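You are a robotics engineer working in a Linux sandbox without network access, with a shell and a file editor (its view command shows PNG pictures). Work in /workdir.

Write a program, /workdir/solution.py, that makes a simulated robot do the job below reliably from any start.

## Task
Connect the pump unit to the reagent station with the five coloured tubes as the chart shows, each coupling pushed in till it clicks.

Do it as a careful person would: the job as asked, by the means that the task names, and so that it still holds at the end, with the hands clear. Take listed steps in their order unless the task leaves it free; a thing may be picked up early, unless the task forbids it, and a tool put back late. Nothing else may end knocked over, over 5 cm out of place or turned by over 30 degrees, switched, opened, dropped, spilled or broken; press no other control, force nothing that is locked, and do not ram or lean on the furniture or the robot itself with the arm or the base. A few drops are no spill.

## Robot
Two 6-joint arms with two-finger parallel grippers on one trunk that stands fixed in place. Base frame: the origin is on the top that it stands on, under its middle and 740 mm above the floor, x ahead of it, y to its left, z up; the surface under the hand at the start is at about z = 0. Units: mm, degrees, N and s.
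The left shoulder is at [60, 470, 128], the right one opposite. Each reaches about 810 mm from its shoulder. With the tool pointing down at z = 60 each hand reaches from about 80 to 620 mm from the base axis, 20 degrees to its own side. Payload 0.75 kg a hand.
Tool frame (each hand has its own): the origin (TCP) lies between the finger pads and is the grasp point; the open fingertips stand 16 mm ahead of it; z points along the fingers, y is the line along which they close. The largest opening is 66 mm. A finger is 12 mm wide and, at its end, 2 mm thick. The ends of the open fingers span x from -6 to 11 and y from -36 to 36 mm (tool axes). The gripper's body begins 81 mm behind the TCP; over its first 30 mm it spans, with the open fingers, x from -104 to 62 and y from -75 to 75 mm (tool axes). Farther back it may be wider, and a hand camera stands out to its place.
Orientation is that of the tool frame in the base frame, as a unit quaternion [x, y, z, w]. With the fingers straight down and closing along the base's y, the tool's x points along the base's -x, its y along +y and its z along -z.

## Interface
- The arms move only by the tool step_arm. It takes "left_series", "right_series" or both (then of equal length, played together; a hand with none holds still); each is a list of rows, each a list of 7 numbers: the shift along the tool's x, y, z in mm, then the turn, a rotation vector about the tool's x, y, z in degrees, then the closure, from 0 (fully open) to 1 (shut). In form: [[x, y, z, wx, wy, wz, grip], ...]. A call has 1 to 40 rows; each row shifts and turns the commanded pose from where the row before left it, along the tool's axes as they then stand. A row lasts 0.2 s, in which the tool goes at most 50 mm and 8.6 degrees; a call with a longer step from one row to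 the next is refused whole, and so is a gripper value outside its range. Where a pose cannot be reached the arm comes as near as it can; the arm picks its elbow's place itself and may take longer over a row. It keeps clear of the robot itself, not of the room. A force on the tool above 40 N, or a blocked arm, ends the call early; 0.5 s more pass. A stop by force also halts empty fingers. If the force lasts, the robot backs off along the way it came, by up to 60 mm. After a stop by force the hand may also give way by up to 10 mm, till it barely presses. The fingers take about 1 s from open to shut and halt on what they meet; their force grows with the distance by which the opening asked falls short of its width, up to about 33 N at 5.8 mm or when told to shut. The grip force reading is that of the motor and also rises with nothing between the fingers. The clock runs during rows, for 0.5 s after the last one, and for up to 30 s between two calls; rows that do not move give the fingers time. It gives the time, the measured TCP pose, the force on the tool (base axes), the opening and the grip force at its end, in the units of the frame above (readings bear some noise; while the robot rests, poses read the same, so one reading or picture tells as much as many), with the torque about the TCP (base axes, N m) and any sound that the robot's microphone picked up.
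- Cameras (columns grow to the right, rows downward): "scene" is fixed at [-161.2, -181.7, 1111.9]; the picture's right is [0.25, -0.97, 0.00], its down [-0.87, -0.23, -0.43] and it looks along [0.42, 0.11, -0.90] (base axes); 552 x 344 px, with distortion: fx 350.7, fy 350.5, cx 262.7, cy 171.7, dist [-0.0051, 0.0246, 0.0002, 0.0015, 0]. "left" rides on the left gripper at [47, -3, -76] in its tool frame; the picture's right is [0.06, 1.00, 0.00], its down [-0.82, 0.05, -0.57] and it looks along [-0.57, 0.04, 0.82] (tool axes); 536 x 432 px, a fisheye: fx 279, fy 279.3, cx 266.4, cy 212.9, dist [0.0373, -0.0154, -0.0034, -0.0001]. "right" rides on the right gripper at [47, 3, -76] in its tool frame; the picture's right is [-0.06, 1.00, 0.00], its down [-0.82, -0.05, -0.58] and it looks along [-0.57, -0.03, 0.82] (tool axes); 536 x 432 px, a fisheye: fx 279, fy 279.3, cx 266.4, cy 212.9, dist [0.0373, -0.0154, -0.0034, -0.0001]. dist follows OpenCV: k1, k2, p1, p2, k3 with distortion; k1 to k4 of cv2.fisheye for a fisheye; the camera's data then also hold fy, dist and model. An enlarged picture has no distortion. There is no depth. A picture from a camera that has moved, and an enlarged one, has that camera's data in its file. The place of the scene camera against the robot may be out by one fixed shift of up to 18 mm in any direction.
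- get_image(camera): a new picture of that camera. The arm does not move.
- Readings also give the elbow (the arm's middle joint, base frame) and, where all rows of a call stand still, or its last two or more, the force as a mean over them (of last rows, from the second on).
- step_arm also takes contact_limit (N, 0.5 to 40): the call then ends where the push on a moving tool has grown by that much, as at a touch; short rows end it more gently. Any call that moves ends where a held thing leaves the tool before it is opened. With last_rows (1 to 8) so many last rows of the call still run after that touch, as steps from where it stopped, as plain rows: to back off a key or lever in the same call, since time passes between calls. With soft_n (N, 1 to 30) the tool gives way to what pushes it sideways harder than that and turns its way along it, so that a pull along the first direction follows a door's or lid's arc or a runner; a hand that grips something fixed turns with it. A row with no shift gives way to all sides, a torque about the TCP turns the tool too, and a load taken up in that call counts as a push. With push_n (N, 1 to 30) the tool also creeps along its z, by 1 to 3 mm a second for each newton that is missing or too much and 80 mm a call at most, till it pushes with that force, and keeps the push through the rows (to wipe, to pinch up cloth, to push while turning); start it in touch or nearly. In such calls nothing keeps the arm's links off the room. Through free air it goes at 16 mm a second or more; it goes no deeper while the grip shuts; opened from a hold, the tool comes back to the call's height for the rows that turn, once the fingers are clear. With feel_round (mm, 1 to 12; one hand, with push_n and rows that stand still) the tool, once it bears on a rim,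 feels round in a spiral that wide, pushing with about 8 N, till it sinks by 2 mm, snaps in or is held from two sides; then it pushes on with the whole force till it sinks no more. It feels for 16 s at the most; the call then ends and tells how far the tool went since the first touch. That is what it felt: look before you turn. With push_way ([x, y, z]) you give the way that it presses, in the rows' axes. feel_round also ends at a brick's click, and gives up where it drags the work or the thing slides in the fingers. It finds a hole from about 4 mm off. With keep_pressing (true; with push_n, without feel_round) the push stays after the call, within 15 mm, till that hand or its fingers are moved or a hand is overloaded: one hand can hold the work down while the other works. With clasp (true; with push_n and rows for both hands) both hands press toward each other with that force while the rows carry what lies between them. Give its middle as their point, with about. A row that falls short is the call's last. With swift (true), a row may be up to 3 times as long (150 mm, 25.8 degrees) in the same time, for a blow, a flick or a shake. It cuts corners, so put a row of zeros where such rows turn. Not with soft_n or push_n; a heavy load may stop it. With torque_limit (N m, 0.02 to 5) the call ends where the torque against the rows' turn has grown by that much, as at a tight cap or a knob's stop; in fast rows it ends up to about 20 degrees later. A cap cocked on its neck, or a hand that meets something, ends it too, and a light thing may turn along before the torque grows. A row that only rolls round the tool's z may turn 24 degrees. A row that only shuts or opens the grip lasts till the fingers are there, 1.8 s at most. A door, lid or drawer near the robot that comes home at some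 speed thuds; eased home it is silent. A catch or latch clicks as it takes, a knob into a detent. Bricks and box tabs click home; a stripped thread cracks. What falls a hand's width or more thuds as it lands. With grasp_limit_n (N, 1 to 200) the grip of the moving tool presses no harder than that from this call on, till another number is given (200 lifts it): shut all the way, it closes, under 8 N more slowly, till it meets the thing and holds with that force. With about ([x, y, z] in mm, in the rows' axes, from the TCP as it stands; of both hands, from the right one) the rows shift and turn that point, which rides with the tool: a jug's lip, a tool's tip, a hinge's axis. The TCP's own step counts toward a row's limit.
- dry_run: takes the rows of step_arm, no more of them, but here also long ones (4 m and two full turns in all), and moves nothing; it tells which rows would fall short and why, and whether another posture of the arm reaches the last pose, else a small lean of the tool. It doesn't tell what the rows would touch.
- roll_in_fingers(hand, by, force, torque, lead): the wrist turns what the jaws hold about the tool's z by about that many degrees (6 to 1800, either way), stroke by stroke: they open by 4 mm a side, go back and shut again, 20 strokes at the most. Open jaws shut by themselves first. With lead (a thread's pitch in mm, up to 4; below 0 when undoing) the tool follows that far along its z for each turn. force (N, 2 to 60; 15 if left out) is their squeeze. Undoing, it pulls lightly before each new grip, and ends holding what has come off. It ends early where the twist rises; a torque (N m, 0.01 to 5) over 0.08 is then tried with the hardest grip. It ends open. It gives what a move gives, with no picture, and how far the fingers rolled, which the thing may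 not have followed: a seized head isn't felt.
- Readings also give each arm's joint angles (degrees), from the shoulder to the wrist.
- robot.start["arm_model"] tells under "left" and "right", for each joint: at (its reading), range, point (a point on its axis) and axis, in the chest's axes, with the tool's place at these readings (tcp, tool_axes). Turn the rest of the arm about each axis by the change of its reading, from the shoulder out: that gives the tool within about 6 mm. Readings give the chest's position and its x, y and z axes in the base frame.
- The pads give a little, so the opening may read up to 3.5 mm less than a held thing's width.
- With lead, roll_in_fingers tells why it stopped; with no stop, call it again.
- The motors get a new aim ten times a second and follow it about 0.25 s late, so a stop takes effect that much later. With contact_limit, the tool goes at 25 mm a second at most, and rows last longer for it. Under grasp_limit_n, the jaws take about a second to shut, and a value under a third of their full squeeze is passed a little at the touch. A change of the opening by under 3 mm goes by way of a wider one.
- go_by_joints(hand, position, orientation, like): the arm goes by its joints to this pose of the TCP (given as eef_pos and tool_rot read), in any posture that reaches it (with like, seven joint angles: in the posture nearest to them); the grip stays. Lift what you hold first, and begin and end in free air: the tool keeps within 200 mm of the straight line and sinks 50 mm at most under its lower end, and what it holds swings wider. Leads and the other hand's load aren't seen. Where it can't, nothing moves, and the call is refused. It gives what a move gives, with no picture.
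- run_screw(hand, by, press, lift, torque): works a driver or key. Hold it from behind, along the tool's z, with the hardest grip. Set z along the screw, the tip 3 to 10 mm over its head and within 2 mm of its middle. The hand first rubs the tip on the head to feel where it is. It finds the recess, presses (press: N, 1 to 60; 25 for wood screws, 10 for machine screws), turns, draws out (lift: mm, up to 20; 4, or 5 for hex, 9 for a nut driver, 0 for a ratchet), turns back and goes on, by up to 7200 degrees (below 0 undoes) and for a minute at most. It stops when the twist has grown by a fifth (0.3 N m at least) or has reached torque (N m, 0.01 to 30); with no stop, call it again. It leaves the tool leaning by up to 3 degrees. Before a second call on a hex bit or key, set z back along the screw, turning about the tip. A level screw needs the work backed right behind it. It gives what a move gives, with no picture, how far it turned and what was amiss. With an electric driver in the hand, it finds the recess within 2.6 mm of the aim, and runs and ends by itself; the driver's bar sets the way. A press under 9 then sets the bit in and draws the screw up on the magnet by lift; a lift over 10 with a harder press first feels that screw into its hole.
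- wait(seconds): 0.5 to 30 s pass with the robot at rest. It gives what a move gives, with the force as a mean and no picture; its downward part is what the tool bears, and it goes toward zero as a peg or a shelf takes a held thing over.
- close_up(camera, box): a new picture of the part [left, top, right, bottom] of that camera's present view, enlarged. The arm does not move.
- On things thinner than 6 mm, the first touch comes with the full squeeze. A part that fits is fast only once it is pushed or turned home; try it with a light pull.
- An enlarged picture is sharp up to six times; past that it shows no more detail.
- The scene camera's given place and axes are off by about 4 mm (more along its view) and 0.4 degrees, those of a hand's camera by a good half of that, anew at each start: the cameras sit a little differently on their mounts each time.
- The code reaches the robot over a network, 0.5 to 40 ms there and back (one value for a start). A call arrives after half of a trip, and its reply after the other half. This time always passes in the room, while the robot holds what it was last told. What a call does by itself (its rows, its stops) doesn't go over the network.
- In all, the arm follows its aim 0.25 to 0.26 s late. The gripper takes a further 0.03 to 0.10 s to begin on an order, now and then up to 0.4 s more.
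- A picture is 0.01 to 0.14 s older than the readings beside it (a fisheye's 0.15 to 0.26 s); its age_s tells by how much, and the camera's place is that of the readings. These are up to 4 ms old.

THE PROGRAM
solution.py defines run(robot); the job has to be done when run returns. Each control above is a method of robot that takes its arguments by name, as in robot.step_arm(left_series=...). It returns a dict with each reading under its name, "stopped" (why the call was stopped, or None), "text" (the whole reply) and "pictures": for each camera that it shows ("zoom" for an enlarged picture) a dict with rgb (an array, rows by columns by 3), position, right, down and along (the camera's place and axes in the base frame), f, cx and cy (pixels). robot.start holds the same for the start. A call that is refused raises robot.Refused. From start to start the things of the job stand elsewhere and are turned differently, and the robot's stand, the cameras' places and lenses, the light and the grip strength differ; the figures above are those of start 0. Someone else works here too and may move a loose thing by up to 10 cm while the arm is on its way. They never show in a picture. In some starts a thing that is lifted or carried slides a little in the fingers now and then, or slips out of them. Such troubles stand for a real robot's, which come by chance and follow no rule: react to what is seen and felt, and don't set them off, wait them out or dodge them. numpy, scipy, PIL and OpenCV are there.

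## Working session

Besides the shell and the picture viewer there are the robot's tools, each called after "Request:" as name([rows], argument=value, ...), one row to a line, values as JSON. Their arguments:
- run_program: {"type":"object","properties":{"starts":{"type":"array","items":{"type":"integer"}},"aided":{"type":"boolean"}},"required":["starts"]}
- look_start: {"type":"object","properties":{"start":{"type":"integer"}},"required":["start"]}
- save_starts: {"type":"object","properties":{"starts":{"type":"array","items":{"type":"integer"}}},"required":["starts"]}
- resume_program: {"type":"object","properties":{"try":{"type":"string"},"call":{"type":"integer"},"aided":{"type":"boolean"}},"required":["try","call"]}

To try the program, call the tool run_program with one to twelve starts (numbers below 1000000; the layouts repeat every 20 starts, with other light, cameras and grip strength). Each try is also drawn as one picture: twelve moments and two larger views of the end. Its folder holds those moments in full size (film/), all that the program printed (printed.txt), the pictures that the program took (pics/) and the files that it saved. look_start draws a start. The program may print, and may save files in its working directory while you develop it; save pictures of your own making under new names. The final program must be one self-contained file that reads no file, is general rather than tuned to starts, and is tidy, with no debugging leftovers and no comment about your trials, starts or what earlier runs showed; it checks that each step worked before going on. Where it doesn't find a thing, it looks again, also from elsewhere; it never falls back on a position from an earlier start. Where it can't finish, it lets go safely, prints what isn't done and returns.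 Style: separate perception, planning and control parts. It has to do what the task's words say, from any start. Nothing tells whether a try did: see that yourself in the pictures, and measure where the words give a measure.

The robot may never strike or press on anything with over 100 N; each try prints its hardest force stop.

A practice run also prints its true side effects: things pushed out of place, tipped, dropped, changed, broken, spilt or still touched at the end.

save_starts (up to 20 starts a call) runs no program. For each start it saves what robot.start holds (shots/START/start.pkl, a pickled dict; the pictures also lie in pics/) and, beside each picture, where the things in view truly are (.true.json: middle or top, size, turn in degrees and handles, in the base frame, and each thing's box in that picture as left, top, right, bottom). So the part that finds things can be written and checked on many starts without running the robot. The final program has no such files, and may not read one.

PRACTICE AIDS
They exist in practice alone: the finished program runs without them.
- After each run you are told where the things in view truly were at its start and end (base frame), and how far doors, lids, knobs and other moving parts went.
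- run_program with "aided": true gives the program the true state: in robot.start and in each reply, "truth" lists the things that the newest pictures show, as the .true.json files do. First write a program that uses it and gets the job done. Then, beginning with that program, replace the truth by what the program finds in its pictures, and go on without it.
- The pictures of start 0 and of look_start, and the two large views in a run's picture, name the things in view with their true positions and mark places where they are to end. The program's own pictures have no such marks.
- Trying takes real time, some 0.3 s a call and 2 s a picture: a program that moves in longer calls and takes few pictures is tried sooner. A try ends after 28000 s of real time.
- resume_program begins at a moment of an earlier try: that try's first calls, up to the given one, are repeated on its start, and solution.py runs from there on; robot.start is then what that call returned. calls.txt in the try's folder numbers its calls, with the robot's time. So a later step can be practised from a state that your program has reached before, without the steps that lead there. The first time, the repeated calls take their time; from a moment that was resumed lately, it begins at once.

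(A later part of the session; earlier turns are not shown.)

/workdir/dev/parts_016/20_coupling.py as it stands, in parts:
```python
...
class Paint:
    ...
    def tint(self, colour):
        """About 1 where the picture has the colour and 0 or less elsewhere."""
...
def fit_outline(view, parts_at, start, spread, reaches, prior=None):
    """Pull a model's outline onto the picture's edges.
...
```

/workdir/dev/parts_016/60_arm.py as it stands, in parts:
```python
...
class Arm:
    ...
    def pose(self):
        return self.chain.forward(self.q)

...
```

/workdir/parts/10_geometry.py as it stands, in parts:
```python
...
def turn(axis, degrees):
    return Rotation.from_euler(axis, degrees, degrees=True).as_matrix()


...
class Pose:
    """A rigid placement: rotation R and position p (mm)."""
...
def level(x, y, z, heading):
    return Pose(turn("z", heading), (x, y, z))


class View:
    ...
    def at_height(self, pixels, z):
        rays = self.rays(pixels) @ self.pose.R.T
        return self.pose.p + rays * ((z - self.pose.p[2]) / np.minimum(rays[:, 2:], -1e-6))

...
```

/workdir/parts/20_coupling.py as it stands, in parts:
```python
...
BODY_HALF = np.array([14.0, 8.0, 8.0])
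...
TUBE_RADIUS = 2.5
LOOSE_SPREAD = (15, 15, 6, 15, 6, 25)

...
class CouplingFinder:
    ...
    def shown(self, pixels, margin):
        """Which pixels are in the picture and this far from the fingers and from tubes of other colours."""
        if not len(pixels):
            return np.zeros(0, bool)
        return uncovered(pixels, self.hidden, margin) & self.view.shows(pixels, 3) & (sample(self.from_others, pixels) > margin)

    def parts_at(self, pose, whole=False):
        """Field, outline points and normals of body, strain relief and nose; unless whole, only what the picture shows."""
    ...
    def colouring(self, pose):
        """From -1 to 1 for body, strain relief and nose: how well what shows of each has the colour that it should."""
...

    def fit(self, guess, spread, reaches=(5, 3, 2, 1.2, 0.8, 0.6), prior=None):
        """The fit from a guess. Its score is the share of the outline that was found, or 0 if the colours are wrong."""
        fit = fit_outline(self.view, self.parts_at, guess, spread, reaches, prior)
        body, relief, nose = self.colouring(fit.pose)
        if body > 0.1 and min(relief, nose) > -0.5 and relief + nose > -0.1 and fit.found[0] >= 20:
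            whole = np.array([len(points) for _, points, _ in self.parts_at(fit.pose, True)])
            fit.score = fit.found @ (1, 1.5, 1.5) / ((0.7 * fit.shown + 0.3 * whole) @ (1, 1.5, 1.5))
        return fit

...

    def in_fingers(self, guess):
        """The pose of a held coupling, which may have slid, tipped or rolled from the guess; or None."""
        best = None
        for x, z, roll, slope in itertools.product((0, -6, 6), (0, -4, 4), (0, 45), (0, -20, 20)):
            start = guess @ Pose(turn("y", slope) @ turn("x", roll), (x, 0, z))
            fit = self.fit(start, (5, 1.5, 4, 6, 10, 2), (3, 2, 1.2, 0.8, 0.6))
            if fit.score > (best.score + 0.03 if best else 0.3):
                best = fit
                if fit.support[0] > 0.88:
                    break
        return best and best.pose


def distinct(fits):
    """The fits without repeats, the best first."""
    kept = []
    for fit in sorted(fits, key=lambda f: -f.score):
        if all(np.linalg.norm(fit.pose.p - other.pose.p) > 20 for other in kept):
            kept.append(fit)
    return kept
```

```bash
cd /workdir && cat parts/60_* parts/70_* parts/80_* parts/90_*
```

```text
# ---------------------------------------------------------------- control: one arm

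FULL_OPENING = 66.0
DEAD_BAND = np.array([0.22, 0.5, 0.42, 0.1, 0.03, 0.25])
USUAL_SAG = np.array([0.0, -0.65, -0.45, -0.1, 0.05, 0.0])
STIFFNESS = np.array([2400.0, 4000.0, 4500.0, 1100.0, 1800.0, 600.0])
ROW_TIME = 0.2
STILL = np.zeros(6)


class Arm:
    """One arm. Its joint angles q and its pose are true ones: the readings with the joints' offsets added."""

    def __init__(self, robot, name, room):
        self.robot, self.name, self.room = robot, name, room
        self.side = 1 if name == "left" else -1
        self.chain = Chain(robot.start["arm_model"][name], np.array(robot.start["chest position"]))
        self.offsets = np.zeros(6)
        self.sag = USUAL_SAG
        self.closure = 0.0
        self.take(robot.start)
        self.command = self.read
        self.lens = View(robot.start["pictures"][name])
        self.camera = self.given_camera = self.read.inv() @ self.lens.pose

    def take(self, reply):
        self.read = Pose(Rotation.from_quat(reply[self.name + "_tool_rot"]).as_matrix(), reply[self.name + "_eef_pos"])
        angles = np.array(reply[self.name + "_joint angles"])[Chain.JOINTS]
        rounded = self.chain.forward(angles).p
        self.angles = angles + np.degrees(np.linalg.pinv(self.chain.slopes(angles, rounded).T) @ (self.read.p - rounded))
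        self.opening = reply[self.name + "_width"]
        self.force = np.array(reply[self.name + "_wrist_force"])

    @property
    def q(self):
        return self.angles + self.offsets

    @property
    def pose(self):
        return self.chain.forward(self.q)

    def synchronise(self):
        """Make the commanded pose a known one."""
        self.command = self.read
        quaternion = Rotation.from_matrix(self.read.R).as_quat()
        self.take(self.robot.go_by_joints(hand=self.name, position=self.read.p.tolist(), orientation=quaternion.tolist()))

    def send(self, rows):
        series = [[*map(float, row), self.closure] for row in rows]
        reply = self.robot.step_arm(**{self.name + "_series": series})
        self.take(reply)
        for row in rows:
            self.command = self.command.nudged(row)
        if reply["stopped"]:
            self.command = self.read
            raise Blocked(reply["stopped"])
        return reply

    def follow(self, path, speed=200.0, opening=None, touching=False):
        """Take the joints along a path, each commanded ahead by what its friction and load hold it back.

        What is still missing at the end goes into the next move, unless the tool may be touching something."""
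        if opening is not None:
            self.closure = 1 - opening / FULL_OPENING
        path = np.array(path) - self.offsets
        poses = [self.chain.forward(q) for q in path]
        steps = np.array([a.step_to(b) for a, b in zip(poses, poses[1:])])
        shifts, turns = np.linalg.norm(steps.reshape(-1, 2, 3), axis=2).T
        clock = np.r_[0, np.cumsum(np.maximum(shifts / (ROW_TIME * speed), turns / 7) + 1e-6)]
        ticks = np.linspace(0, clock[-1], int(np.ceil(clock[-1])) + 1)
        stops = np.column_stack([np.interp(ticks, clock, joint) for joint in path.T])
        commands, lead = [self.command], self.lead()
        for before, stop in zip(stops, stops[1:]):
            resting = np.clip(lead, -0.7 * DEAD_BAND, 0.7 * DEAD_BAND)
            lead = np.where(np.abs(stop - before) > 0.08, np.sign(stop - before) * DEAD_BAND, resting)
            commands.append(self.chain.forward(stop + lead + self.sag))
        rows = [row for a, b in zip(commands, commands[1:]) for row in split(a, b)] + [STILL]
        for k in range(0, len(rows), 40):
            self.send(rows[k:k + 40])
        if not touching:
            self.sag = np.clip(self.sag + 0.5 * (path[-1] - self.angles), USUAL_SAG - 0.7, USUAL_SAG + 0.7)

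    def lead(self):
        commanded = self.chain.inverse(self.command, self.angles)
        return np.zeros(6) if commanded is None else commanded - self.angles - self.sag

    def press(self, q, point, force):
        """Command the joints as far beyond q as makes the soft arm exert this force (N) at a point of the tool."""
        beyond = self.chain.slopes(q, point) @ force / STIFFNESS
        return self.send(split(self.command, self.chain.forward(q - self.offsets + self.sag + beyond)) + [STILL])

    def move(self, *poses, **options):
        """Take the tool through the poses along straight lines."""
        path = [self.q]
        for pose in poses:
            line = straight(self.chain, path[-1], pose)
            if line is None:
                raise Blocked(f"the {self.name} arm does not reach {pose.p.round()}")
            path += line[1:]
        self.follow(path, **options)

    def travel(self, pose, heights=(85, 330), load=np.zeros((0, 3)), anchor=None, **options):
        """Take the tool to a pose by a way that is clear of the room."""
        goal = postures(self.chain, pose)
        hand = np.vstack([hand_points(self.opening), load])
        if goal is None or self.room.clearance(self.chain, goal, hand_points(min(self.opening, options.get("opening", FULL_OPENING)))) < -3:
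            raise Blocked(f"the {self.name} arm does not reach {pose.p.round()}")
        self.follow(route(self.room, self.chain, self.q, goal, hand, heights, anchor), **options)

    def settle(self, pose, within, tries=3, touching=False):
        """Work the tool closer to the pose than one move gets it."""
        for _ in range(tries):
            if np.linalg.norm(self.pose.p - pose.p) < within:
                break
            self.move(pose, speed=50.0, touching=touching)

    def grip(self, opening):
        self.closure = 1 - opening / FULL_OPENING
        return self.send([STILL] * 3)

    def look(self, at=None, margin=0):
        """A picture from the hand's camera; if points are given, enlarged to them with a margin in pixels."""
        if at is None:
            view = View(self.robot.get_image(camera=self.name)["pictures"][self.name])
        else:
            box = self.lens.box_round(self.lens.project(np.reshape(at, (-1, 3)), self.pose @ self.camera), margin)
            view = View(self.robot.close_up(camera=self.name, box=box)["pictures"]["zoom"])
        view.angles, view.tool, view.opening = self.angles, self.pose, self.opening
        view.in_lens = (self.read @ self.given_camera).inv() @ view.pose
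        view.pose = self.pose @ self.camera @ view.in_lens
        return view


def split(start, end):
    """Rows from one commanded pose to another, as many as the limits of a row call for."""
    step = start.step_to(end)
    count = int(max(1, np.ceil(np.linalg.norm(step[:3]) / 49), np.ceil(np.linalg.norm(step[3:]) / 8.5)))
    stops = [start.nudged(step * k / count) for k in range(count + 1)]
    return [a.step_to(b) for a, b in zip(stops, stops[1:])]
# ---------------------------------------------------------------- skills: getting to know the place

PARK = (300.0, 470.0, 320.0)
LOOKOUTS = [((230, 150, 190), 0, 48), ((225, 50, 120), 20, 35), ((200, 150, 130), 70, 25), ((180, 290, 90), 90, 35)]
MORE_LOOKOUTS = [((230, 80, 170), 0, 48), ((225, 230, 130), 15, 48), ((220, 120, 130), -20, 40)]
CHART_LOOKS = [(14, 0), (19, 25), (10, -25)]
UNIT_OF = {"left": "pump", "right": "station"}


def own_side(arm, position, heading, pitch):
    return hand_pose(np.multiply(position, (1, arm.side, 1)), arm.side * heading, pitch)


def park(arm):
    arm.travel(own_side(arm, PARK, 0, 0), speed=240.0, opening=FULL_OPENING)


def face_view(arm, unit_pose, aside=0):
    """An enlarged picture of a unit's row of ports and of the labels under it."""
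    arm.travel(unit_pose @ hand_pose((-80, aside, 100), 0, 36), opening=FULL_OPENING)
    return arm.look(unit_pose([(0, y, z) for y in (-140, 140) for z in (-58, 20)]), 8)


def chart_view(arm, pump, heading):
    """An enlarged picture of the chart; the heading swings the fingers off one of its columns."""
    arm.travel(pump @ hand_pose((-80, 0, 190), heading, 44), opening=FULL_OPENING)
    return arm.look((pump @ CHART)([(0, y, z) for y in (-CHART_HALF_WIDTH, CHART_HALF_WIDTH) for z in (0, CHART_HEIGHT)]), 4)


def study_chart(arms, units, faces):
    """For each unit, the port that the chart gives each colour. What is unclear is looked at again from elsewhere."""
    chart = {}
    for arm in arms:
        name = UNIT_OF[arm.name]
        for heading, aside in CHART_LOOKS:
            if aside:
                park(arms[0])
                faces[name] = face_view(arm, units[name], aside)
                park(arm)
            chart[name] = read_chart(name, chart_view(arms[0], units["pump"], arm.side * heading), faces[name], units)
            if chart[name]:
                break
        else:
            raise Blocked(f"the chart's column for the {name} could not be read")
    park(arms[0])
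    return chart


class Overhead:
    """The fixed scene camera."""

    def __init__(self, robot):
        self.robot = robot
        self.lens = View(robot.start["pictures"]["scene"])
        self.given = self.pose = self.lens.pose

    def look(self, at):
        """A picture enlarged to these points."""
        box = self.lens.box_round(self.lens.project(at, self.pose), 0)
        view = View(self.robot.close_up(camera="scene", box=box)["pictures"]["zoom"])
        view.in_lens = self.given.inv() @ view.pose
        view.pose = self.pose @ view.in_lens
        return view

    def tiles(self):
        tile = np.array([(0, 0, 0), (310, 0, 0), (0, 380, 0), (310, 380, 0)])
        return [self.look(tile + (x, y, 0)) for x in (-40, 210) for y in (-510, -190, 130)]


def look_round(arm, lookouts, calibration):
    """Take pictures from the lookouts; the fingers in them show how the camera sits on the hand."""
    views = []
    for lookout in lookouts:
        arm.travel(own_side(arm, *lookout))
        views.append(arm.look())
    park(arm)
    shifts = [shift for shift in map(fingertip_shift, views) if shift is not None]
    if shifts:
        arm.camera = arm.camera.shifted(-np.median(shifts, axis=0))
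    for view in views:
        view.pose = view.tool @ arm.camera @ view.in_lens
        calibration.add_view(view, arm)


def survey(arms, overhead, room):
    """Look at the table from above and with both hands, and work out where everything truly stands.

    Gives the calibration, and a picture of each unit's face."""
    calibration = Calibration(arms, overhead.given)
    for arm in arms:
        arm.synchronise()
        park(arm)
    for view in overhead.tiles():
        calibration.add_view(view)
    for lookouts in (LOOKOUTS, MORE_LOOKOUTS):
        for arm in arms:
            look_round(arm, lookouts, calibration)
        if calibration.solve():
            break
    else:
        raise Blocked("the two units' ports were not found")
    room.place_units(calibration.units)
    faces = {}
    for arm in arms:
        name = UNIT_OF[arm.name]
        faces[name] = face_view(arm, calibration.units[name])
        calibration.add_view(faces[name], arm)
        park(arm)
    calibration.solve()
    room.place_units(calibration.units)
    overhead.pose = overhead.given.nudged(calibration.scene_shift)
    return calibration, faces
# ---------------------------------------------------------------- skills: handling a coupling

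WIDEST_HOLD = 17.0
CARRY_HEIGHTS = (70, 125)
SEATED = 14.0
FIRST_GAP, LAST_GAP = 30.0, 5.0
PORT_LOOKS = [(FIRST_GAP, (2.5, 6, 6), (9, 6, 3, 1.5, 0.8)), (12.0, (0.5, 3, 3), (4, 2, 1.2, 0.8))]
PUSHES = (8.0, 16.0, 24.0, 31.0, 37.0)
TEST_PULL = 10.0
AIMS = [(0, 0, 0), (0, 0, 0), (0, 1.2, 0), (0, -1.2, 0), (0, 0, -1.2), (0, 0, 1.2)]
NOSE_POINT = np.array([NOSE_TIP, 0.0, 0.0])
COUPLING_POINTS = box_points(COUPLING_LOW, COUPLING_HIGH)


class Lost(Exception):
    """A coupling is not where it was expected, or not in the hand as it should be."""


class Unseen(Lost):
    """A loose coupling does not show where it was expected."""


def in_plain_view(room, view):
    return lambda places: on_open_table(places) & ~room.hides(places, view.pose.p)


def loose_in_view(arm, colour):
    view = arm.look()
    allowed = in_plain_view(arm.room, view)
    fits = find_couplings(view, Paint(view.rgb), colour, finger_hulls(view), allowed, (20, 20, 5, 4, 4, 30))
    return [fit.pose for fit in fits if fit.pose.p[2] < 45]


def spot_coupling(arm, colour, guess):
    """Where the hand's camera sees a loose coupling: at the guessed pose, or else anywhere in its view."""
    seen = refit_coupling(arm.look(guess.p, 110), colour, [guess], (12, 12, 6, 6, 6, 20))
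    if seen is not None:
        return seen
    near = [pose for pose in loose_in_view(arm, colour) if np.linalg.norm(pose.p - guess.p) < 160]
    if not near:
        raise Unseen("it is not to be seen where it lay")
    return min(near, key=lambda pose: np.linalg.norm(pose.p - guess.p))


def search(arm, colour, face, wanted):
    """Look over the table from several places for a loose coupling whose pose is a wanted one."""
    for x, y, heading, pitch in ((face - 120, 150, 0, 0), (face - 120, 250, 60, -15), (260, 400, 0, -20), (170, 200, 90, 0),
                                 (200, 150, 0, -45), (face - 120, 0, 0, 0), (200, 0, 0, -45)):
        with contextlib.suppress(Blocked):
            arm.travel(own_side(arm, (x, y, 150), heading, pitch), opening=FULL_OPENING)
            for pose in filter(wanted, loose_in_view(arm, colour)):
                return pose
    raise Lost("it was not found")


def differs(a, b, shift, degrees):
    return np.linalg.norm(a.p - b.p) > shift or abs(wrap(a.heading - b.heading)) > degrees


def close_on(arm, colour, grasp, coupling):
    """Come down on a coupling by sight from above it, and shut the fingers. Gives its pose."""
    arm.move(grasp.at(coupling, 18), speed=90.0)
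    seen = spot_coupling(arm, colour, coupling)
    if differs(coupling, seen, 8, 10):
        raise Lost("it has moved")
    arm.settle(grasp.at(seen, 18), 2.0)
    arm.move(grasp.at(seen), speed=50.0, touching=True)
    arm.settle(grasp.at(seen), 1.3, 2, touching=True)
    arm.grip(0)
    if arm.opening < grasp.least_width:
        raise Lost("the fingers missed it")
    return seen


def pick_up(arm, colour, coupling, port, others):
    """Grasp and lift a coupling. Gives the grasp, and whether it is fit for plugging in."""
    for _ in range(4):
        grasp, direct, _ = choose_grasp(arm, coupling, port, others)
        if grasp is None:
            raise Blocked("there is no way to grasp it")
        arm.travel(grasp.at(coupling, HOVER), opening=grasp.opening)
        planned, coupling = coupling, spot_coupling(arm, colour, coupling)
        if not differs(planned, coupling, 15, 12) and approach(arm, grasp, coupling, -2.0) is not None:
            break
    else:
        raise Lost("it does not keep its place")
    coupling = close_on(arm, colour, grasp, coupling)
    arm.move(grasp.at(coupling, HOVER), speed=100.0)
    if arm.opening < grasp.least_width:
        raise Lost("it slipped out")
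    return grasp, direct and arm.opening < WIDEST_HOLD


def put_down(arm, grasp, port, others, anchor):
    """Lay the held coupling down where it can be grasped well. Gives its pose."""
    spot = choose_spot(arm, grasp, arm.pose @ grasp.grip.inv(), port, others, anchor)
    arm.travel(grasp.at(spot, HOVER), CARRY_HEIGHTS, grasp.grip.inv()(COUPLING_POINTS), anchor, speed=130.0)
    arm.move(grasp.at(spot, 4), speed=70.0, touching=True)
    arm.grip(30)
    arm.move(grasp.at(spot, HOVER), speed=120.0)
    return spot


def tool_for(port, held, gap):
    """The tool's pose that puts a held coupling's nose on a port's axis, this far before the face."""
    axis = held.R[:, 0]
    across = unit(np.array([0, 1, 0]) - axis * axis[1])
    squared = Pose(np.column_stack([axis, across, np.cross(axis, across)]), held.p)
    return port @ Pose(None, (-NOSE_TIP - gap, 0, 0)) @ squared.inv()


def see_held(view, colour, held):
    """The pose of the held coupling in the tool's frame, allowing for its having slid or tipped in the fingers; or None."""
    slips = itertools.product((0, -6, 6), [0], (0, -4, 4), [0], (0, -20, 20), [0])
    guesses = [view.tool @ held.nudged(np.array(slip, float)) for slip in slips]
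    seen = refit_coupling(view, colour, guesses, (5, 1.5, 4, 3, 10, 2))
    return seen and view.tool.inv() @ seen


def see_port(view, port, held, spread, reaches):
    hidden = finger_hulls(view) + [hull_of(view, (view.tool @ held)(part)) for part in (BODY, NOSE)]
    return refit_port(view, port, hidden, spread, reaches)


def fits_before(arm, port, held):
    """Whether the hand has room to push the coupling home as it holds it."""
    way = straight(arm.chain, arm.q, tool_for(port, held, -SEATED))
    return way is not None and arm.room.clearance(arm.chain, way[-1], hand_points(arm.opening)) > 0


def line_up(arm, colour, port, held, aim):
    """Bring the nose close before the hole by sight.

    Gives the port's pose as seen and the coupling's in the tool, or None if either does not show or the hold is bad."""
    for gap, spread, reaches in PORT_LOOKS:
        arm.settle(tool_for(port, held, gap), 3.0)
        view = arm.look([port.p, (arm.pose @ held).p], 70)
        held = see_held(view, colour, held)
        seen = held and see_port(view, port, held, spread, reaches)
        if held is None or (seen is None and gap == FIRST_GAP) or not fits_before(arm, seen or port, held):
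            return None
        port = seen or port
    port = port @ Pose(None, aim)
    for gap in np.linspace(LAST_GAP + 2, LAST_GAP - 2, 5):
        arm.move(tool_for(port, held, gap), speed=30.0)
        if np.linalg.norm(nose_in(port, arm, held)[1:]) < 0.7:
            break
    return port, held


def nose_in(port, arm, held):
    """Where the nose's tip is in the port's frame; its x is the depth to which it has entered."""
    return (port.inv() @ arm.pose @ held)(NOSE_POINT)


def clicked(reply):
    return any(line.startswith("heard") and ("snap" in line or "click" in line) for line in reply["text"].splitlines())


def push_home(arm, port, held):
    """Push the coupling in with a growing force till it clicks, and try it with a light pull. Tells whether it is fast."""
    heard = False
    for force in PUSHES:
        depth = nose_in(port, arm, held)[0]
        if force > PUSHES[0] and depth < 2.5:
            return False
        q = arm.chain.inverse(arm.pose.shifted(port.R[:, 0] * min(5.0, SEATED - depth)), arm.q)
        heard = clicked(arm.press(q, port.p, port.R[:, 0] * force))
        if heard:
            break
    home, depth = arm.q, nose_in(port, arm, held)[0]
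    arm.press(home, port.p, -port.R[:, 0] * TEST_PULL)
    fast = nose_in(port, arm, held)[0] > depth - 2
    arm.press(home, port.p, np.zeros(3))
    return fast and (heard or depth > SEATED - 1.5)


def plug_in(arm, colour, grasp, port, anchor):
    """Carry the held coupling to its port and push it in till it clicks. Tells whether it did; the hand keeps hold."""
    held = grasp.held()
    arm.travel(tool_for(port, held, FIRST_GAP).shifted(UP * 20), CARRY_HEIGHTS, held(COUPLING_POINTS), anchor, speed=150.0)
    for aim in AIMS:
        lined_up = line_up(arm, colour, port, held, aim)
        if arm.opening < grasp.least_width:
            raise Lost("it slipped out")
        if lined_up is None:
            break
        seen, held = lined_up
        arm.move(tool_for(seen, held, -3), speed=25.0, touching=True)
        if push_home(arm, seen, held):
            return True
        arm.move(tool_for(seen, held, 10), speed=60.0)
    arm.move(arm.pose.shifted(UP * 20 - port.R[:, 0] * 20), speed=60.0)
    return False


def release(arm, port):
    arm.grip(32)
    arm.move(arm.pose.shifted(UP * 45 - port.R[:, 0] * 30), speed=100.0)


def let_go(arm):
    """Open the fingers, and draw the hand back and up from wherever it was stopped."""
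    arm.synchronise()
    arm.grip(max(32, arm.opening))
    for back, up in ((30, 25), (0, 40), (20, 0)):
        with contextlib.suppress(Blocked):
            return arm.move(arm.pose.shifted(UP * up - arm.pose.R[:, 2] * back), speed=100.0)


def seat_of(port):
    return port @ Pose(None, (-BODY_HALF[0], 0, 0))


def is_seated(view, colour, port):
    seen = refit_coupling(view, colour, [seat_of(port)], (6, 4, 4, 10, 2, 2))
    return seen is not None and seat_of(port).inv()(seen.p)[0] > -5
# ---------------------------------------------------------------- the job

ATTEMPTS = 6


class End:
    """One end of a tube: its port, the arm that works it, and where its coupling was last seen."""

    def __init__(self, colour, arm, port, pose):
        self.colour, self.arm, self.port, self.pose = colour, arm, port, pose
        self.other = None
        self.plugged = False
        self.failures = 0

    def __str__(self):
        return f"the {self.colour} coupling for the {UNIT_OF[self.arm.name]}"

    @property
    def anchor(self):
        return self.other.port.p if self.other.plugged else None

    def may_lie_at(self, pose):
        """Whether a coupling of this colour at the pose is another one than that of the tube's other end."""
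        return self.other.plugged or self.other.pose is None or np.linalg.norm(pose.p - self.other.pose.p) > 40


def assign(ends, poses):
    """Give the open ends of one tube, left before right, the poses found for its couplings, the surest of which come first."""
    if len(ends) == 1 or len(poses) > 1:
        for end, pose in zip(ends, sorted(poses[:len(ends)], key=lambda pose: -pose.p[1])):
            end.pose = pose
    elif poses:
        ends[int(poses[0].p[1] < 0)].pose = poses[0]


class Job:
    def __init__(self, robot):
        self.room = Room()
        self.arms = [Arm(robot, name, self.room) for name in UNIT_OF]
        self.overhead = Overhead(robot)
        self.units = {}
        self.ends = []

    def prepare(self):
        calibration, faces = survey(self.arms, self.overhead, self.room)
        self.units = calibration.units
        chart = study_chart(self.arms, self.units, faces)
        for colour in COLOURS:
            pair = [End(colour, arm, self.units[name] @ Pose(None, port_place(chart[name][colour])),
                        calibration.couplings.get((colour, arm.side > 0))) for arm, name in zip(self.arms, UNIT_OF.values())]
            pair[0].other, pair[1].other = pair[1], pair[0]
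            self.ends += pair

    def open_ends(self):
        return [end for end in self.ends if not end.plugged]

    def others(self, end):
        return [other.pose for other in self.open_ends() if other is not end and other.pose is not None]

    def look_from_above(self):
        """Find the loose couplings anew with the scene camera; both arms are parked."""
        views = [(view, Paint(view.rgb)) for view in self.overhead.tiles()]
        for colour in {end.colour for end in self.open_ends()}:
            fits = [fit for view, paint in views for fit in find_couplings(view, paint, colour, (), in_plain_view(self.room, view))]
            assign([end for end in self.open_ends() if end.colour == colour], [fit.pose for fit in distinct(fits)])

    def next_end(self):
        """Couplings close to the units go first, since plugged-in tubes would be in the way of grasping them."""
        def urgency(end):
            if end.pose is None:
                return 300.0 + 40 * end.failures
            cost = choose_grasp(end.arm, end.pose, end.port, self.others(end))[2]
            return min(box.distance(end.pose.p) for box in self.room.units) + 500 * np.isinf(cost) + 40 * end.failures

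        return min((end for end in self.open_ends() if end.failures < ATTEMPTS), key=urgency, default=None)

    def connect(self, end):
        """Plug one end in; if it cannot be held well for that where it lies, first move it to a better place."""
        arm, others = end.arm, self.others(end)
        if end.pose is None:
            end.pose = search(arm, end.colour, end.port.p[0], end.may_lie_at)
        for _ in range(3):
            grasp, direct = pick_up(arm, end.colour, end.pose, end.port, others)
            if direct and plug_in(arm, end.colour, grasp, end.port, end.anchor):
                end.plugged = True
                self.room.add_plug(end.port)
                release(arm, end.port)
                return
            end.pose = put_down(arm, grasp, end.port, others, end.anchor)
        raise Lost("it did not click in")

    def work_on(self, end):
        try:
            self.connect(end)
        except (Lost, Blocked) as trouble:
            print(f"Trouble with {end}: {trouble}")
            end.failures += 1
            if isinstance(trouble, Unseen):
                end.pose = None
            let_go(end.arm)
        park(end.arm)

    def sits_in_port(self, end, view):
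        """Whether the scene camera's view shows the coupling home in its port, or else a closer look from the hand."""
        if is_seated(view, end.colour, end.port):
            return True
        for aside in (0, 35):
            end.arm.travel(end.port @ hand_pose((-70, aside * end.arm.side, 70), 0, 25), opening=FULL_OPENING)
            seated = is_seated(end.arm.look(seat_of(end.port).p, 70), end.colour, end.port)
            if seated:
                break
        park(end.arm)
        return seated

    def inspect(self):
        """Look at all plugged-in ends; those that have come out are open again. Tells whether all were in place."""
        out = []
        for arm in self.arms:
            view = self.overhead.look(self.units[UNIT_OF[arm.name]]([(x, y, 0) for x in (-70, 30) for y in (-150, 150)]))
            out += [end for end in self.ends if end.arm is arm and end.plugged and not self.sits_in_port(end, view)]
        for end in out:
            print(f"Trouble with {end}: it is no longer in its port")
            end.plugged, end.pose = False, None
            end.failures += 1
            self.room.remove_plug(end.port)
        return not out

    def step(self):
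        """Do the next piece of work. Tells whether there was any."""
        end = self.next_end()
        if end:
            self.work_on(end)
        elif self.inspect():
            return False
        if self.open_ends():
            self.look_from_above()
        return True
```

```bash
cd /workdir && cat dev/hook.py dev/hook_old_tail.txt dev/main.py dev/run.py dev/story.py dev/mkset.py dev/t14.py dev/t15.py dev/t13.py dev/pick.py dev/P.py dev/state.sh; cat dev/parts_016/20_*
```

```text
# ---- development hooks
import pickle, os, time, json, io, base64, zlib
np.set_printoptions(precision=1, suppress=True, linewidth=200)
LOG = []
class Counted:
    def __init__(self, robot, calls=0): self.robot, self.calls, self.start, self.Refused = robot, calls, robot.start, robot.Refused
    def __getattr__(self, name):
        def call(**k):
            self.calls += 1; r = getattr(self.robot, name)(**k); self.last = r; return r
        return call
class _P(pickle.Pickler):
    light = False
    def persistent_id(self, o):
        if isinstance(o, Counted): return 'ROBOT'
        if isinstance(o, type) and o.__module__ == Pose.__module__: return o.__name__
        if self.light and isinstance(o, np.ndarray) and o.dtype == np.uint8 and o.ndim == 3: return 'NONE'
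class _U(pickle.Unpickler):
    robot = None
    def persistent_load(self, i): return self.robot if i == 'ROBOT' else None if i == 'NONE' else globals()[i]
def note(kind, **k): LOG.append(dict(kind=kind, **k))
def dump():
    with open('log.pkl', 'wb') as f: _P(f).dump(LOG)
def undump(f): return _U(open(f, 'rb')).load()
def checkpoint(robot, state, name='', quiet=False):
    with open(f'ck_{robot.calls}.pkl', 'wb') as f:
        p = _P(f); p.light = True; p.dump(state)
    if not quiet: print('checkpoint', robot.calls, name)
def restore(robot):
    u = _U(io.BytesIO(zlib.decompress(base64.b64decode(STATE)))); u.robot = robot; robot.calls = STATE_CALL
    return u.load()
def truth_of(r):
    T = r.get('truth', []); return T['things'] if isinstance(T, dict) else T
_look, _send, _olook = Arm.look, Arm.send, Overhead.look
def look(self, *a, **k):
    v = _look(self, *a, **k); note('view', arm=self.name, view=v, call=self.robot.calls, truth=truth_of(self.robot.last)); return v
def olook(self, *a, **k):
    v = _olook(self, *a, **k); note('view', arm=None, view=v, call=self.robot.calls, truth=truth_of(self.robot.last)); return v
def send(self, rows, **k):
    try: return _send(self, rows, **k)
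    finally:
        r = getattr(self.robot, 'last', None)
        if r and 't' in r: note('send', arm=self.name, rows=len(rows), command=self.command, pose=self.pose, read=self.read, angles=self.angles, t=r['t'],
         text=extra(r), stopped=r.get('stopped'), force=self.force, opening=self.opening, closure=self.closure, call=self.robot.calls, sag=self.sag)
Arm.look, Arm.send, Overhead.look = look, send, olook
_ph, _pu = push_home, pick_up
def push_home(arm, port, held):
    note('push', port=port, held=held); ok = _ph(arm, port, held); note('pushed', ok=ok); return ok
def pick_up(arm, colour, coupling, *a):
    note('pick', arm=arm.name, colour=colour, pose=coupling, call=arm.robot.calls)
    g, d = _pu(arm, colour, coupling, *a); note('picked', grasp=(g.pitch, g.roll, int(g.flipped), g.opening), direct=d, pose=[e for e in LOG if e['kind']=='closed'][-1]['pose'], width=arm.opening); return g, d
_co = close_on
def close_on(arm, *a):
    c = _co(arm, *a); note('closed', pose=c); return c
def rpy(p): return Rotation.from_matrix(p.R).as_euler('ZYX', degrees=True)
def show(p): return f'{p.p} {rpy(p)}'
def extra(r):
    return ' | '.join(l for l in r['text'].split('\n') if l.strip() and not l.startswith(('t:', 'left', 'right', 'chest', 'head pan')))

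_rc, _rp, _ph, _pu = refit_coupling, refit_port, push_home, pick_up
def refit_coupling(*a):
    p = _rc(*a); note('fit' if p else 'nofit', pose=p, args=a[1:]); return p
def refit_port(*a):
    p = _rp(*a); note('ring' if p else 'noring', pose=p, args=a[1:]); return p
def run(robot):
    robot = Counted(robot)
    try:
        if 'STATE' in globals(): job = restore(robot)
        else:
            job = Job(robot); job.prepare(); note('job', units=job.units, offsets=[a.offsets for a in job.arms], camera=[a.camera for a in job.arms], ends=[(e.colour, e.arm.name, e.port, e.pose) for e in job.ends])
        for k in range(globals().get('STEPS', 99)):
            checkpoint(robot, job, quiet=True)
            if not job.step(): break
        print('open:', [str(e) for e in job.open_ends()])
    finally:
        dump()
def run(robot):
    job = Job(robot)
    try:
        job.prepare()
        while job.step():
            pass
    except (Blocked, robot.Refused) as trouble:
        print(f"The work cannot go on: {trouble}")
        for arm in job.arms:
            with contextlib.suppress(Blocked, robot.Refused):
                let_go(arm)
                park(arm)
    undone = [str(end) for end in job.open_ends()] if job.ends else ["all five tubes"]
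    print("Not connected: " + ", ".join(undone) if undone else "All five tubes are connected.")
# usage: story.py run [from-to] [v]: one line per pick / push
exec(open('/workdir/dev/P.py').read())
np.set_printoptions(precision=1,suppress=True,linewidth=200)
L=undump(sys.argv[1]+'/log.pkl'); verbose='v' in sys.argv
lo,hi=map(int,sys.argv[2].split('-')) if len(sys.argv)>2 and '-' in sys.argv[2] else (0,99999)
push=None; call=0; line=''
def f(a): return ' '.join('%.0f'%x for x in a)
for e in L:
    k=e['kind']; call=e.get('call',call)
    if k=='send': last=e
    if not lo<=call<=hi: continue
    if k=='pick': line+=f"\n#{e['call']} {e['arm'][0]} {e['colour']} [{f(e['pose'].p[:2])} {e['pose'].heading:.0f}]"
    if k=='picked': line+=f" -> [{f(e['pose'].p)} / {f(rpy(e['pose']))}] {e['grasp']} {'D' if e['direct'] else 'shift'} w{e['width']}"
    if k in('nofit','noring'): line+=f' {k}@{call}'
    if k=='push': push=e; line+=f" | " + (f"\n     held {e['held'].p} {rpy(e['held'])}" if verbose else '')
    if k=='send':
        if push: 
            n=(push['port'].inv()@e['pose']@push['held'])(NOSE_POINT)
            if verbose: line+=f" {n}"
            if 'snap' in e['text']: line+=f'*{n[0]:.1f}'
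        t=' '.join(x for x in e['text'].split(' | ') if 'stops so far' not in x and 'snap' not in x)
        if t: line+=f" !{e['call']} {t[:80]}"
    if k=='pushed': line+=' ok' if e['ok'] else f' miss{n[0]:.1f}'; push=None
print(line)
# collects all hand views with the fit calls made on them
exec(open('/workdir/dev/P.py').read())
S=[]
for run in sorted(glob.glob('runs/'+sys.argv[1]+'_*')):
    L=undump(run+'/log.pkl')
    for e in L:
        if e['kind']=='view': v=e['view']; call=e['call']; arm=e['arm']
        if e['kind'] in('fit','nofit','ring','noring') and arm:
            S.append(dict(name=run.split('start')[1]+':%d'%call,view=v,kind=e['kind'],pose=e['pose'],args=e['args']))
with open(sys.argv[2],'wb') as f: _P(f).dump(S)
import collections; print(collections.Counter(s['kind'] for s in S))
# table fits on the data set
exec(open('/workdir/dev/P.py').read())
np.set_printoptions(precision=1,suppress=True,linewidth=220)
S=[s for s in undump('dev/set16.pkl') if 'fit' in s['kind'] and s['args'][2][0]==12]
ims=[];t=time.time();sc=[]
for s in S:
    col,(g,),_=s['args']; v=s['view']
    F=CouplingFinder(v,col); p=F.near(g,lambda P: np.ones(len(P),bool)); v.__dict__.pop('paint',0)
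    score=F.fit(p,LOOSE_SPREAD,(0.6,)).score if p else 0; sc.append(score)
    if score<0.75 and not (p is None and s["name"].startswith("5:") and col=="black"):
        im=bgr(v)
        if p: draw(im,v,p)
        im=im[::-1,::-1].copy(); cv2.putText(im,f"{s['name']} {col[:3]} {score:.2f}",(5,40),0,1.3,(255,0,255),3); ims.append(im)
print(len(S),len(ims),(time.time()-t)/len(S),np.percentile(sc,[5,10,25,50,75])*100)
pickle.dump(ims,open('v/ims.pkl','wb'))
mont(ims[:42],'v/a.png',7,200); 
if ims[42:]: mont(ims[42:84],'v/b.png',7,200)
exec(open('/workdir/dev/P.py').read())
np.set_printoptions(precision=2,suppress=True,linewidth=220)
S={s['name']:s for s in undump('dev/set16.pkl') if 'fit' in s['kind'] and s['args'][2][0]==12}
for n in ('0:356','12:320','7:336','9:441','9:452'):
    s=S[n]; col,(g,),_=s['args']; v=s['view']; F=CouplingFinder(v,col)
    p=F.near(g,lambda P: np.ones(len(P),bool)) or g
    R=[]
    for h in range(0,360,15):
      for roll in (0,40):
        for dz in (0,6):
          st=Pose(turn('z',h)@turn('x',roll),p.p+unit(v.pose.p-p.p)*dz)
          f=F.fit(st,LOOSE_SPREAD); f2=F.fit(f.pose,LOOSE_SPREAD); R.append((f.score,f2.score,h,roll,dz,F.likeness(st),f2))
    R.sort(key=lambda r:-r[1]); print(n,'guess',g.p.round(),rpy(g).round(),'got',p.p.round(),rpy(p).round())
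    for r in R[:4]: print('   ',np.array(r[:6]),r[6].pose.p.round(),rpy(r[6].pose).round(),r[6].support,F.colouring(r[6].pose))
# ring fits on the data set
exec(open('/workdir/dev/P.py').read())
S=[s for s in undump('dev/set16.pkl') if 'ring' in s['kind']]
d=[];bad=[];t=time.time()
for s in S:
    g,hidden,spread,reaches=s['args']; first=reaches[0]==9
    p=refit_port(s['view'],g,hidden,9 if first else 3,2.5 if first else .5); s['view'].__dict__.pop('paint',0)
    if p is None: bad.append(s['name'])
    elif s['pose']:
        d.append(s['pose'].step_to(p)[:3])
        if np.abs(d[-1][1:]).max()>1: print(s['name'],first,d[-1],g.step_to(p)[:3])
print(len(S),bad,np.mean(d,0),np.std(d,0),(time.time()-t)/len(S))
# usage: pick.py cols w run:call,call run:call ...  montage with fits (yellow/magenta) and failed guesses (cyan)
exec(open('/workdir/dev/P.py').read())
out=[]
for a in sys.argv[3:]:
    run,calls=a.split(':'); L=undump('runs/'+run+'/log.pkl'); calls=list(map(int,calls.split(',')))
    ims={}; im=None
    for e in L:
        if e['kind']=='view':
            v=e['view']; im=None
            if e['call'] in calls: im=bgr(v); ims[e['call']]=(im,e)
        if im is None: continue
        if e['kind']=='fit': draw(im,v,e['pose'])
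        if e['kind']=='nofit': draw(im,v,e['args'][1][0],(255,255,0))
        if e['kind'] in('ring','noring'):
            t=np.linspace(0,6.283,40); p=e['pose'] or e['args'][0]
            cv2.polylines(im,[(v.project(p(np.c_[0*t,11.2*np.cos(t),11.2*np.sin(t)]))*16).astype(np.int32)],True,(255,0,255) if e['pose'] else (255,255,0),1,cv2.LINE_AA,4)
    for c in calls:
        im,e=ims[c]
        if e['arm']: im=im[::-1,::-1].copy()
        cv2.putText(im,run.split('start')[1]+':'+str(c),(5,30),0,1.0,(255,0,255),2); out.append(im)
mont(out,'v/a.png',int(sys.argv[1]),int(sys.argv[2]))
import glob,pickle,sys,json,time
for _f in sorted(glob.glob('/workdir/parts/*.py')): exec(compile(open(_f).read(),_f,'exec'))
np.set_printoptions(precision=2,suppress=True,linewidth=200)
sys.path.insert(0,'/workdir/dev')
from mont import mont
def loadview(f):
    c=json.load(open(f.replace('.png','.json'))); c['rgb']=cv2.imread(f)[:,:,::-1].copy(); return View(c)
def bgr(v): return v.rgb[:,:,::-1].copy()
def draw(im,v,pose,col=(0,255,255),k=1):
    for part in (BODY,RELIEF,NOSE):
        cv2.polylines(im,[(((hull_of(v,pose(part))+.5)*k-.5)*16).astype(np.int32)],True,col,1,cv2.LINE_AA,4)
def rpy(p): return Rotation.from_matrix(p.R).as_euler('ZYX',degrees=True)
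exec(compile(open('/workdir/dev/hook.py').read(),'hook','exec'))
np.set_printoptions(precision=2,suppress=True,linewidth=200)
#!/bin/bash
# usage: state.sh run_folder call -> dev/state.py
python3 - "$1" "$2" <<'PY'
import sys,base64,zlib
b=open(f'{sys.argv[1]}/ck_{sys.argv[2]}.pkl','rb').read()
open('/workdir/dev/state.py','w').write(f'STATE_CALL = {sys.argv[2]}\nSTATE = {base64.b64encode(zlib.compress(b))!r}\n')
PY
# ---------------------------------------------------------------- perception: couplings
# A coupling's frame: origin in the middle of its square body, x toward its nose, z up.

COLOURS = ("green", "yellow", "blue", "black", "red")
BODY_HALF = np.array([14.0, 8.0, 8.0])
NOSE_TIP = 28.0
RELIEF_END = -24.0
TUBE_RADIUS = 2.5


def rounded_box(half, radius):
    ways = np.array([unit(np.array(w, float)) for w in itertools.product(range(3), repeat=3) if any(w)])
    octant = half - radius + radius * ways
    return np.unique(np.vstack([octant * s for s in itertools.product((-1, 1), repeat=3)]).round(2), axis=0)


def lathe(*rings, corners=20):
    a = np.linspace(0, 2 * np.pi, corners, endpoint=False)
    return np.vstack([np.c_[np.full(len(a), x), r * np.cos(a), r * np.sin(a)] for x, r in rings])


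BODY = rounded_box(BODY_HALF, 2.75)
RELIEF = lathe((-BODY_HALF[0], 4.3), (RELIEF_END, 3.65))
NOSE = lathe((BODY_HALF[0], 3.0), (NOSE_TIP - 0.5, 3.0), (NOSE_TIP + 0.2, 2.3))
STUB = lathe((RELIEF_END, TUBE_RADIUS), (RELIEF_END - 12, TUBE_RADIUS))


class Paint:
    """A picture's colours, freed of the cast of its light."""

    def __init__(self, rgb):
        image = cv2.GaussianBlur(rgb.astype(np.float32), (0, 0), 0.7)
        few = image[::4, ::4].reshape(-1, 3)
        top = few.max(1)
        grey = few[(top > 70) & (top < 250) & (top - few.min(1) < 0.3 * top)]
        if len(grey) < 50:
            grey = np.full((1, 3), 140.0, np.float32)
        cast = np.median(grey / grey.mean(1, keepdims=True), axis=0)
        self.image = image / cast
        self.value = self.image.max(2)
        self.level = float(np.median(grey.mean(1)))
        self.chroma = (self.value - self.image.min(2)) / (self.value + 20)

    def tint(self, colour):
        """About 1 where the picture has the colour and 0 or less elsewhere."""
        r, g, b = np.moveaxis(self.image, 2, 0)
        if colour == "black":
            return np.log(0.85 * self.level / (self.value + 5)) / 0.7 - 3 * np.maximum(self.chroma - 0.2, 0)
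        lead, full = {"red": (r - np.maximum(1.25 * g, b), 0.5), "green": (g - np.maximum(r, b), 0.3),
                      "blue": (b - np.maximum(r, g), 0.4), "yellow": (np.minimum(r, 2 * g - 0.8 * r) - b, 0.5)}[colour]
        return np.clip(lead / (self.value + 20) / full, 0, 1.2)


def hull_of(view, points):
    return cv2.convexHull(view.project(points).astype(np.float32))


def within(hull, pixels, margin=0.0):
    """Which pixels lie in a convex outline that has been widened by the margin."""
    a = hull.reshape(-1, 2)
    edge = np.roll(a, -1, 0) - a
    normal = np.c_[edge[:, 1], -edge[:, 0]] / np.maximum(np.linalg.norm(edge, axis=1, keepdims=True), 1e-9)
    return (pixels @ normal.T - (a * normal).sum(1)).max(1) < margin


def outline(view, pose, part, step):
    """Evenly spaced points of a convex part's outline (in its own frame) and their outward normals in the picture."""
    pixels = view.project(pose(part))
    ring = cv2.convexHull(pixels.astype(np.float32), returnPoints=False).ravel()
    ring = np.r_[ring, ring[0]]
    edges = np.diff(pixels[ring], axis=0)
    lengths = np.maximum(np.linalg.norm(edges, axis=1), 1e-9)
    run = np.r_[0, np.cumsum(lengths)]
    at = np.arange(step / 2, run[-1], step)
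    k = np.minimum(np.searchsorted(run, at) - 1, len(edges) - 1)
    share = ((at - run[k]) / lengths[k])[:, None]
    points = part[ring[k]] * (1 - share) + part[ring[k + 1]] * share
    return points, np.c_[edges[k, 1], -edges[k, 0]] / lengths[k, None]


def find_edges(field, pixels, normals, reach):
    """Where the field falls most steeply along each normal: the offset, and the height of that fall."""
    step = max(0.5, reach / 30)
    s = np.arange(-reach - 4 * step, reach + 4.5 * step, step)
    profile = sample(field, pixels[:, None] + s[None, :, None] * normals[:, None])
    fall = profile[:, :-6] + profile[:, 1:-5] - profile[:, 5:-1] - profile[:, 6:]
    s = s[3:-3]
    k = np.argmax((fall * np.exp(-0.5 * (s / reach) ** 2))[:, 1:-1], axis=1) + 1
    rows = np.arange(len(k))
    before, peak, after = fall[rows, k - 1], fall[rows, k], fall[rows, k + 1]
    fine = np.clip(0.5 * (before - after) / np.minimum(before - 2 * peak + after, -1e-6), -1, 1)
    return s[k] + fine * step, peak / 2


class Fit:
    """A fitted pose, the share of each part's outline that lies on an edge, and how many points that is."""

    def __init__(self, pose, support=(0.0,), count=(0,)):
        self.pose, self.support, self.count = pose, support, count


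def fit_outline(view, parts_at, start, spread, reaches, prior=None):
    """Pull a model's outline onto the picture's edges.

    parts_at(pose) lists (field, points, normals) for each part; the field falls outward across its outline.
    spread tells how far the pose may lie from the prior (mm and degrees, in its own axes)."""
    fit, prior = Fit(start), prior or start
    stiff = 1 / np.asarray(spread, float) ** 2
    for reach in reaches:
        pose = fit.pose
        parts = parts_at(pose)
        if sum(len(points) for _, points, _ in parts) < 12:
            return Fit(pose, [0.0] * len(parts), [0] * len(parts))
        scale = view.scale_at(pose.p)
        found = [find_edges(field, view.project(pose(points)), normals, max(reach * scale, 2.0))
                 for field, points, normals in parts if len(points)]
        offset, height = (np.concatenate(column) for column in zip(*found))
        points, normals = (np.vstack([part[k] for part in parts]) for k in (1, 2))
        target = view.project(pose(points)) + offset[:, None] * normals
        clear = height > 0.15
        noise = max(0.12 * reach * scale, 0.7)

        def misses(at):
            return ((view.project(at(points)) - target) * normals).sum(1)

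        for _ in range(4):
            miss = misses(pose)
            slopes = np.column_stack([(misses(pose.nudged(d)) - miss) / 0.05 for d in 0.05 * np.eye(6)])
            weight = clear / (noise**2 + miss**2)
            pose = pose.nudged(np.linalg.solve(slopes.T @ (slopes * weight[:, None]) + np.diag(stiff),
                                               stiff * pose.step_to(prior) - slopes.T @ (weight * miss)))
        good = np.split(clear & (np.abs(misses(pose)) < max(0.4 * scale, 1.2)),
                        np.cumsum([len(part[1]) for part in parts])[:-1])
        fit = Fit(pose, [g.sum() / max(len(g), 1) for g in good], [int(g.sum()) for g in good])
    return fit


def uncovered(pixels, covers, margin):
    free = np.ones(len(pixels), bool)
    for hull in covers:
        free &= ~within(hull, pixels, margin)
    return free


def coupling_outlines(view, pose, hidden):
    """Outline points and normals of a coupling's body, strain relief and nose.

    What the hidden outlines or the picture's border cover is left out, unless hidden is None."""
    scale = view.scale_at(pose.p)
    body, relief, nose, stub = (hull_of(view, pose(part)) for part in (BODY, RELIEF, NOSE, STUB))
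    from_ahead = pose.inv()(view.pose.p)[0] > BODY_HALF[0]
    found = []
    for part, covers in ((BODY, [relief, stub] + [nose] * int(from_ahead)), (RELIEF, [body, stub]), (NOSE, [body])):
        points, normals = outline(view, pose, part, max(0.7 * scale, 1.0))
        pixels = view.project(pose(points))
        free = uncovered(pixels, covers, 0.5 * scale)
        if hidden is not None:
            free &= uncovered(pixels, hidden, scale) & view.shows(pixels, 3)
        found.append((points[free], normals[free]))
    return tuple(zip(*found))


def coupling_parts(view, paint, colour, hidden):
    tint = paint.tint(colour)
    fields = (tint, tint, 3 * np.log(paint.image.min(2) + 20))
    return lambda pose: list(zip(fields, *coupling_outlines(view, pose, hidden)))


def likeness(scale, parts):
    """How much each part's field falls from well inside its outline to well outside it, on the whole."""
    score = 0.0
    for (field, pixels, normals), gap, share in zip(parts, (2.5, 1.8, 1.6), (1.0, 0.4, 0.5)):
        if len(pixels):
            inner, outer = (sample(field, pixels + side * gap * scale * normals) for side in (-1, 1))
            score += share * np.clip(inner - outer, -0.5, 0.8).mean()
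    return score


def coupling_score(view, fit):
    """The share of a whole coupling's outline that the fit has found in the picture."""
    whole = [len(part) for part in coupling_outlines(view, fit.pose, None)[0]]
    return float(np.average(np.minimum(np.array(fit.count) / np.maximum(whole, 1), 1), weights=(0.6, 0.2, 0.2)))


def find_couplings(view, paint, colour, hidden=(), allowed=None, spread=(20, 20, 0.5, 1, 1, 30)):
    """All couplings of a colour that lie on the table, as fits, the best first."""
    depth = cv2.distanceTransform((paint.tint(colour) > 0.5).astype(np.uint8), cv2.DIST_L2, 5)
    peaks = np.argwhere((depth > 1.5) & (depth >= cv2.dilate(depth, np.ones((7, 7), np.uint8))))[:, ::-1]
    if not len(peaks):
        return []
    places = view.at_height(peaks, BODY_HALF[2])
    radii = depth[peaks[:, 1], peaks[:, 0]] * np.linalg.norm(places - view.pose.p, axis=1) / view.focal[0]
    keep = (radii > 4.5) & (radii < 16) & uncovered(peaks, hidden, 0)
    if allowed is not None:
        keep &= allowed(places)
    parts_at = coupling_parts(view, paint, colour, hidden)
    tried, fits = [], []
    for place in places[keep][np.argsort(-radii[keep])]:
        if any(np.linalg.norm(place - other) < 7 for other in tried):
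            continue
        tried.append(place)
        guesses = []
        for heading in range(0, 360, 20):
            pose = level(*place, heading)
            parts = [(field, view.project(pose(points)), normals) for field, points, normals in parts_at(pose)]
            guesses.append((likeness(view.scale_at(place), parts), heading))
        for score, heading in sorted(guesses, reverse=True)[:3]:
            if score > 0.3:
                fit = fit_outline(view, parts_at, level(*place, heading), spread, (6, 4, 3, 2, 1.2, 0.8))
                fit.score = coupling_score(view, fit)
                if fit.score > 0.6:
                    fits.append(fit)
    return distinct(fits)


def distinct(fits):
    """The fits without repeats, the best first."""
    kept = []
    for fit in sorted(fits, key=lambda f: -f.score):
        if all(np.linalg.norm(fit.pose.p - other.pose.p) > 20 for other in kept):
            kept.append(fit)
    return kept


def refit_coupling(view, colour, guesses, spread):
    """The first good fit of a coupling from one of the guessed poses, in a picture from a hand; or None."""
    parts_at = coupling_parts(view, Paint(view.rgb), colour, finger_hulls(view))
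    best = None
    for guess in guesses:
        fit = fit_outline(view, parts_at, guess, spread, (6, 4, 3, 2, 1.2, 0.8, 0.6), guesses[0])
        if fit.count[0] >= 25 and fit.support[0] > (best.support[0] if best else 0.65):
            best = fit
            if fit.support[0] > 0.93:
                break
    return best and best.pose
```

```bash
cd /workdir && python3 - <<'E'
p='parts/20_coupling.py'; s=open(p).read()
old=s[s.index('    def fit(self, guess'):s.index('    def in_fingers')]
new='''    def fit(self, guess, spread, reaches=(5, 3, 2, 1.2, 0.8, 0.6)):
        """The fit from a guess. Its score is the share of the outline that was found, or 0 if the colours are wrong."""
        rough = fit_outline(self.view, self.parts_at, guess, spread, reaches[:-2])
        fit = fit_outline(self.view, self.parts_at, rough.pose, spread, reaches[-4:])
        body, relief, nose = self.colouring(fit.pose)
        if body > 0.1 and min(relief, nose) > -0.5 and relief + nose > -0.1 and fit.found[0] >= 20:
            whole = np.array([len(points) for _, points, _ in self.parts_at(fit.pose, True)])
            fit.score = fit.found @ (1, 1.5, 1.5) / ((0.7 * fit.shown + 0.3 * whole) @ (1, 1.5, 1.5))
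        return fit

    def fits_at(self, place, spread, count):
        """Fits from the likeliest headings at a place, both lying flat and lying on an edge."""
        guesses = [level(*place, heading) for heading in range(0, 360, 20)]
        ranked = sorted(((self.likeness(guess), k) for k, guess in enumerate(guesses)), reverse=True)
        return [self.fit(guesses[k] @ Pose(turn("x", roll)), spread)
                for likeness, k in ranked[:count] if likeness > 0.4 for roll in (0, 40)]

    def find(self, allowed, spread):
        """All couplings that lie on the table at allowed places, as fits, the best first."""
        depth = cv2.distanceTransform((self.tint[..., 0] > 0.45).astype(np.uint8), cv2.DIST_L2, 5)
        peaks = np.argwhere((depth > 1.5) & (depth >= cv2.dilate(depth, np.ones((7, 7), np.uint8))))[:, ::-1]
        if not len(peaks):
            return []
        places = self.view.at_height(peaks, BODY_HALF[2])
        radii = depth[peaks[:, 1], peaks[:, 0]] * np.linalg.norm(places - self.view.pose.p, axis=1) / self.view.focal[0]
        keep = (radii > 4.5) & (radii < 16) & self.shown(peaks, 0) & allowed(places)
        tried, fits = [], []
        for place in places[keep][np.argsort(-radii[keep])]:
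            if len(tried) < 25 and all(np.linalg.norm(place - other) > 7 for other in tried):
                tried.append(place)
                fits += self.fits_at(place, spread, 3)
        return distinct(fit for fit in fits if fit.score > LEAST_SCORE)

    def near(self, guess, allowed):
        """The pose of the loose coupling that shows best round a guessed pose, or None."""
        def best_of(fits):
            return max(fits, key=lambda f: f.score - 0.002 * np.linalg.norm(f.pose.p - guess.p))

        best = self.fit(guess, LOOSE_SPREAD)
        if best.score < 0.85:
            best = best_of([best, *self.find(allowed, LOOSE_SPREAD)])
        if best.score < 0.85:
            starts = [level(*best.pose.p, best.pose.heading + swing) @ Pose(turn("x", roll))
                      for swing in (0, 20, -20, 180, 200, 160) for roll in (0, 40)]
            best = best_of([best, *(self.fit(start, LOOSE_SPREAD) for start in starts)])
        return best.pose if best.score > LEAST_SCORE else None

'''
s=s.replace(old,new).replace("LOOSE_SPREAD = (15, 15, 6, 15, 6, 25)","LOOSE_SPREAD = (15, 15, 6, 15, 8, 25)\nLEAST_SCORE = 0.55")
open(p,'w').write(s)
E
nproc; time python3 dev/t14.py
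```

```text
2Traceback (most recent call last):
  File "/workdir/dev/t14.py", line 9, in <module>
    score=F.fit(p,LOOSE_SPREAD,(0.6,)).score if p else 0; sc.append(score)
          ~~~~~^^^^^^^^^^^^^^^^^^^^^^^
  File "/workdir/parts/20_coupling.py", line 83, in fit
    rough = fit_outline(self.view, self.parts_at, guess, spread, reaches[:-2])
  File "/workdir/parts/18_outlines.py", line 130, in fit_outline
    good = clear & (np.abs(misses(pose)) < max(0.4 * scale, 1.2))
           ^^^^^
UnboundLocalError: cannot access local variable 'clear' where it is not associated with a value

real	0m0.880s
user	0m0.722s
sys	0m0.318s
```

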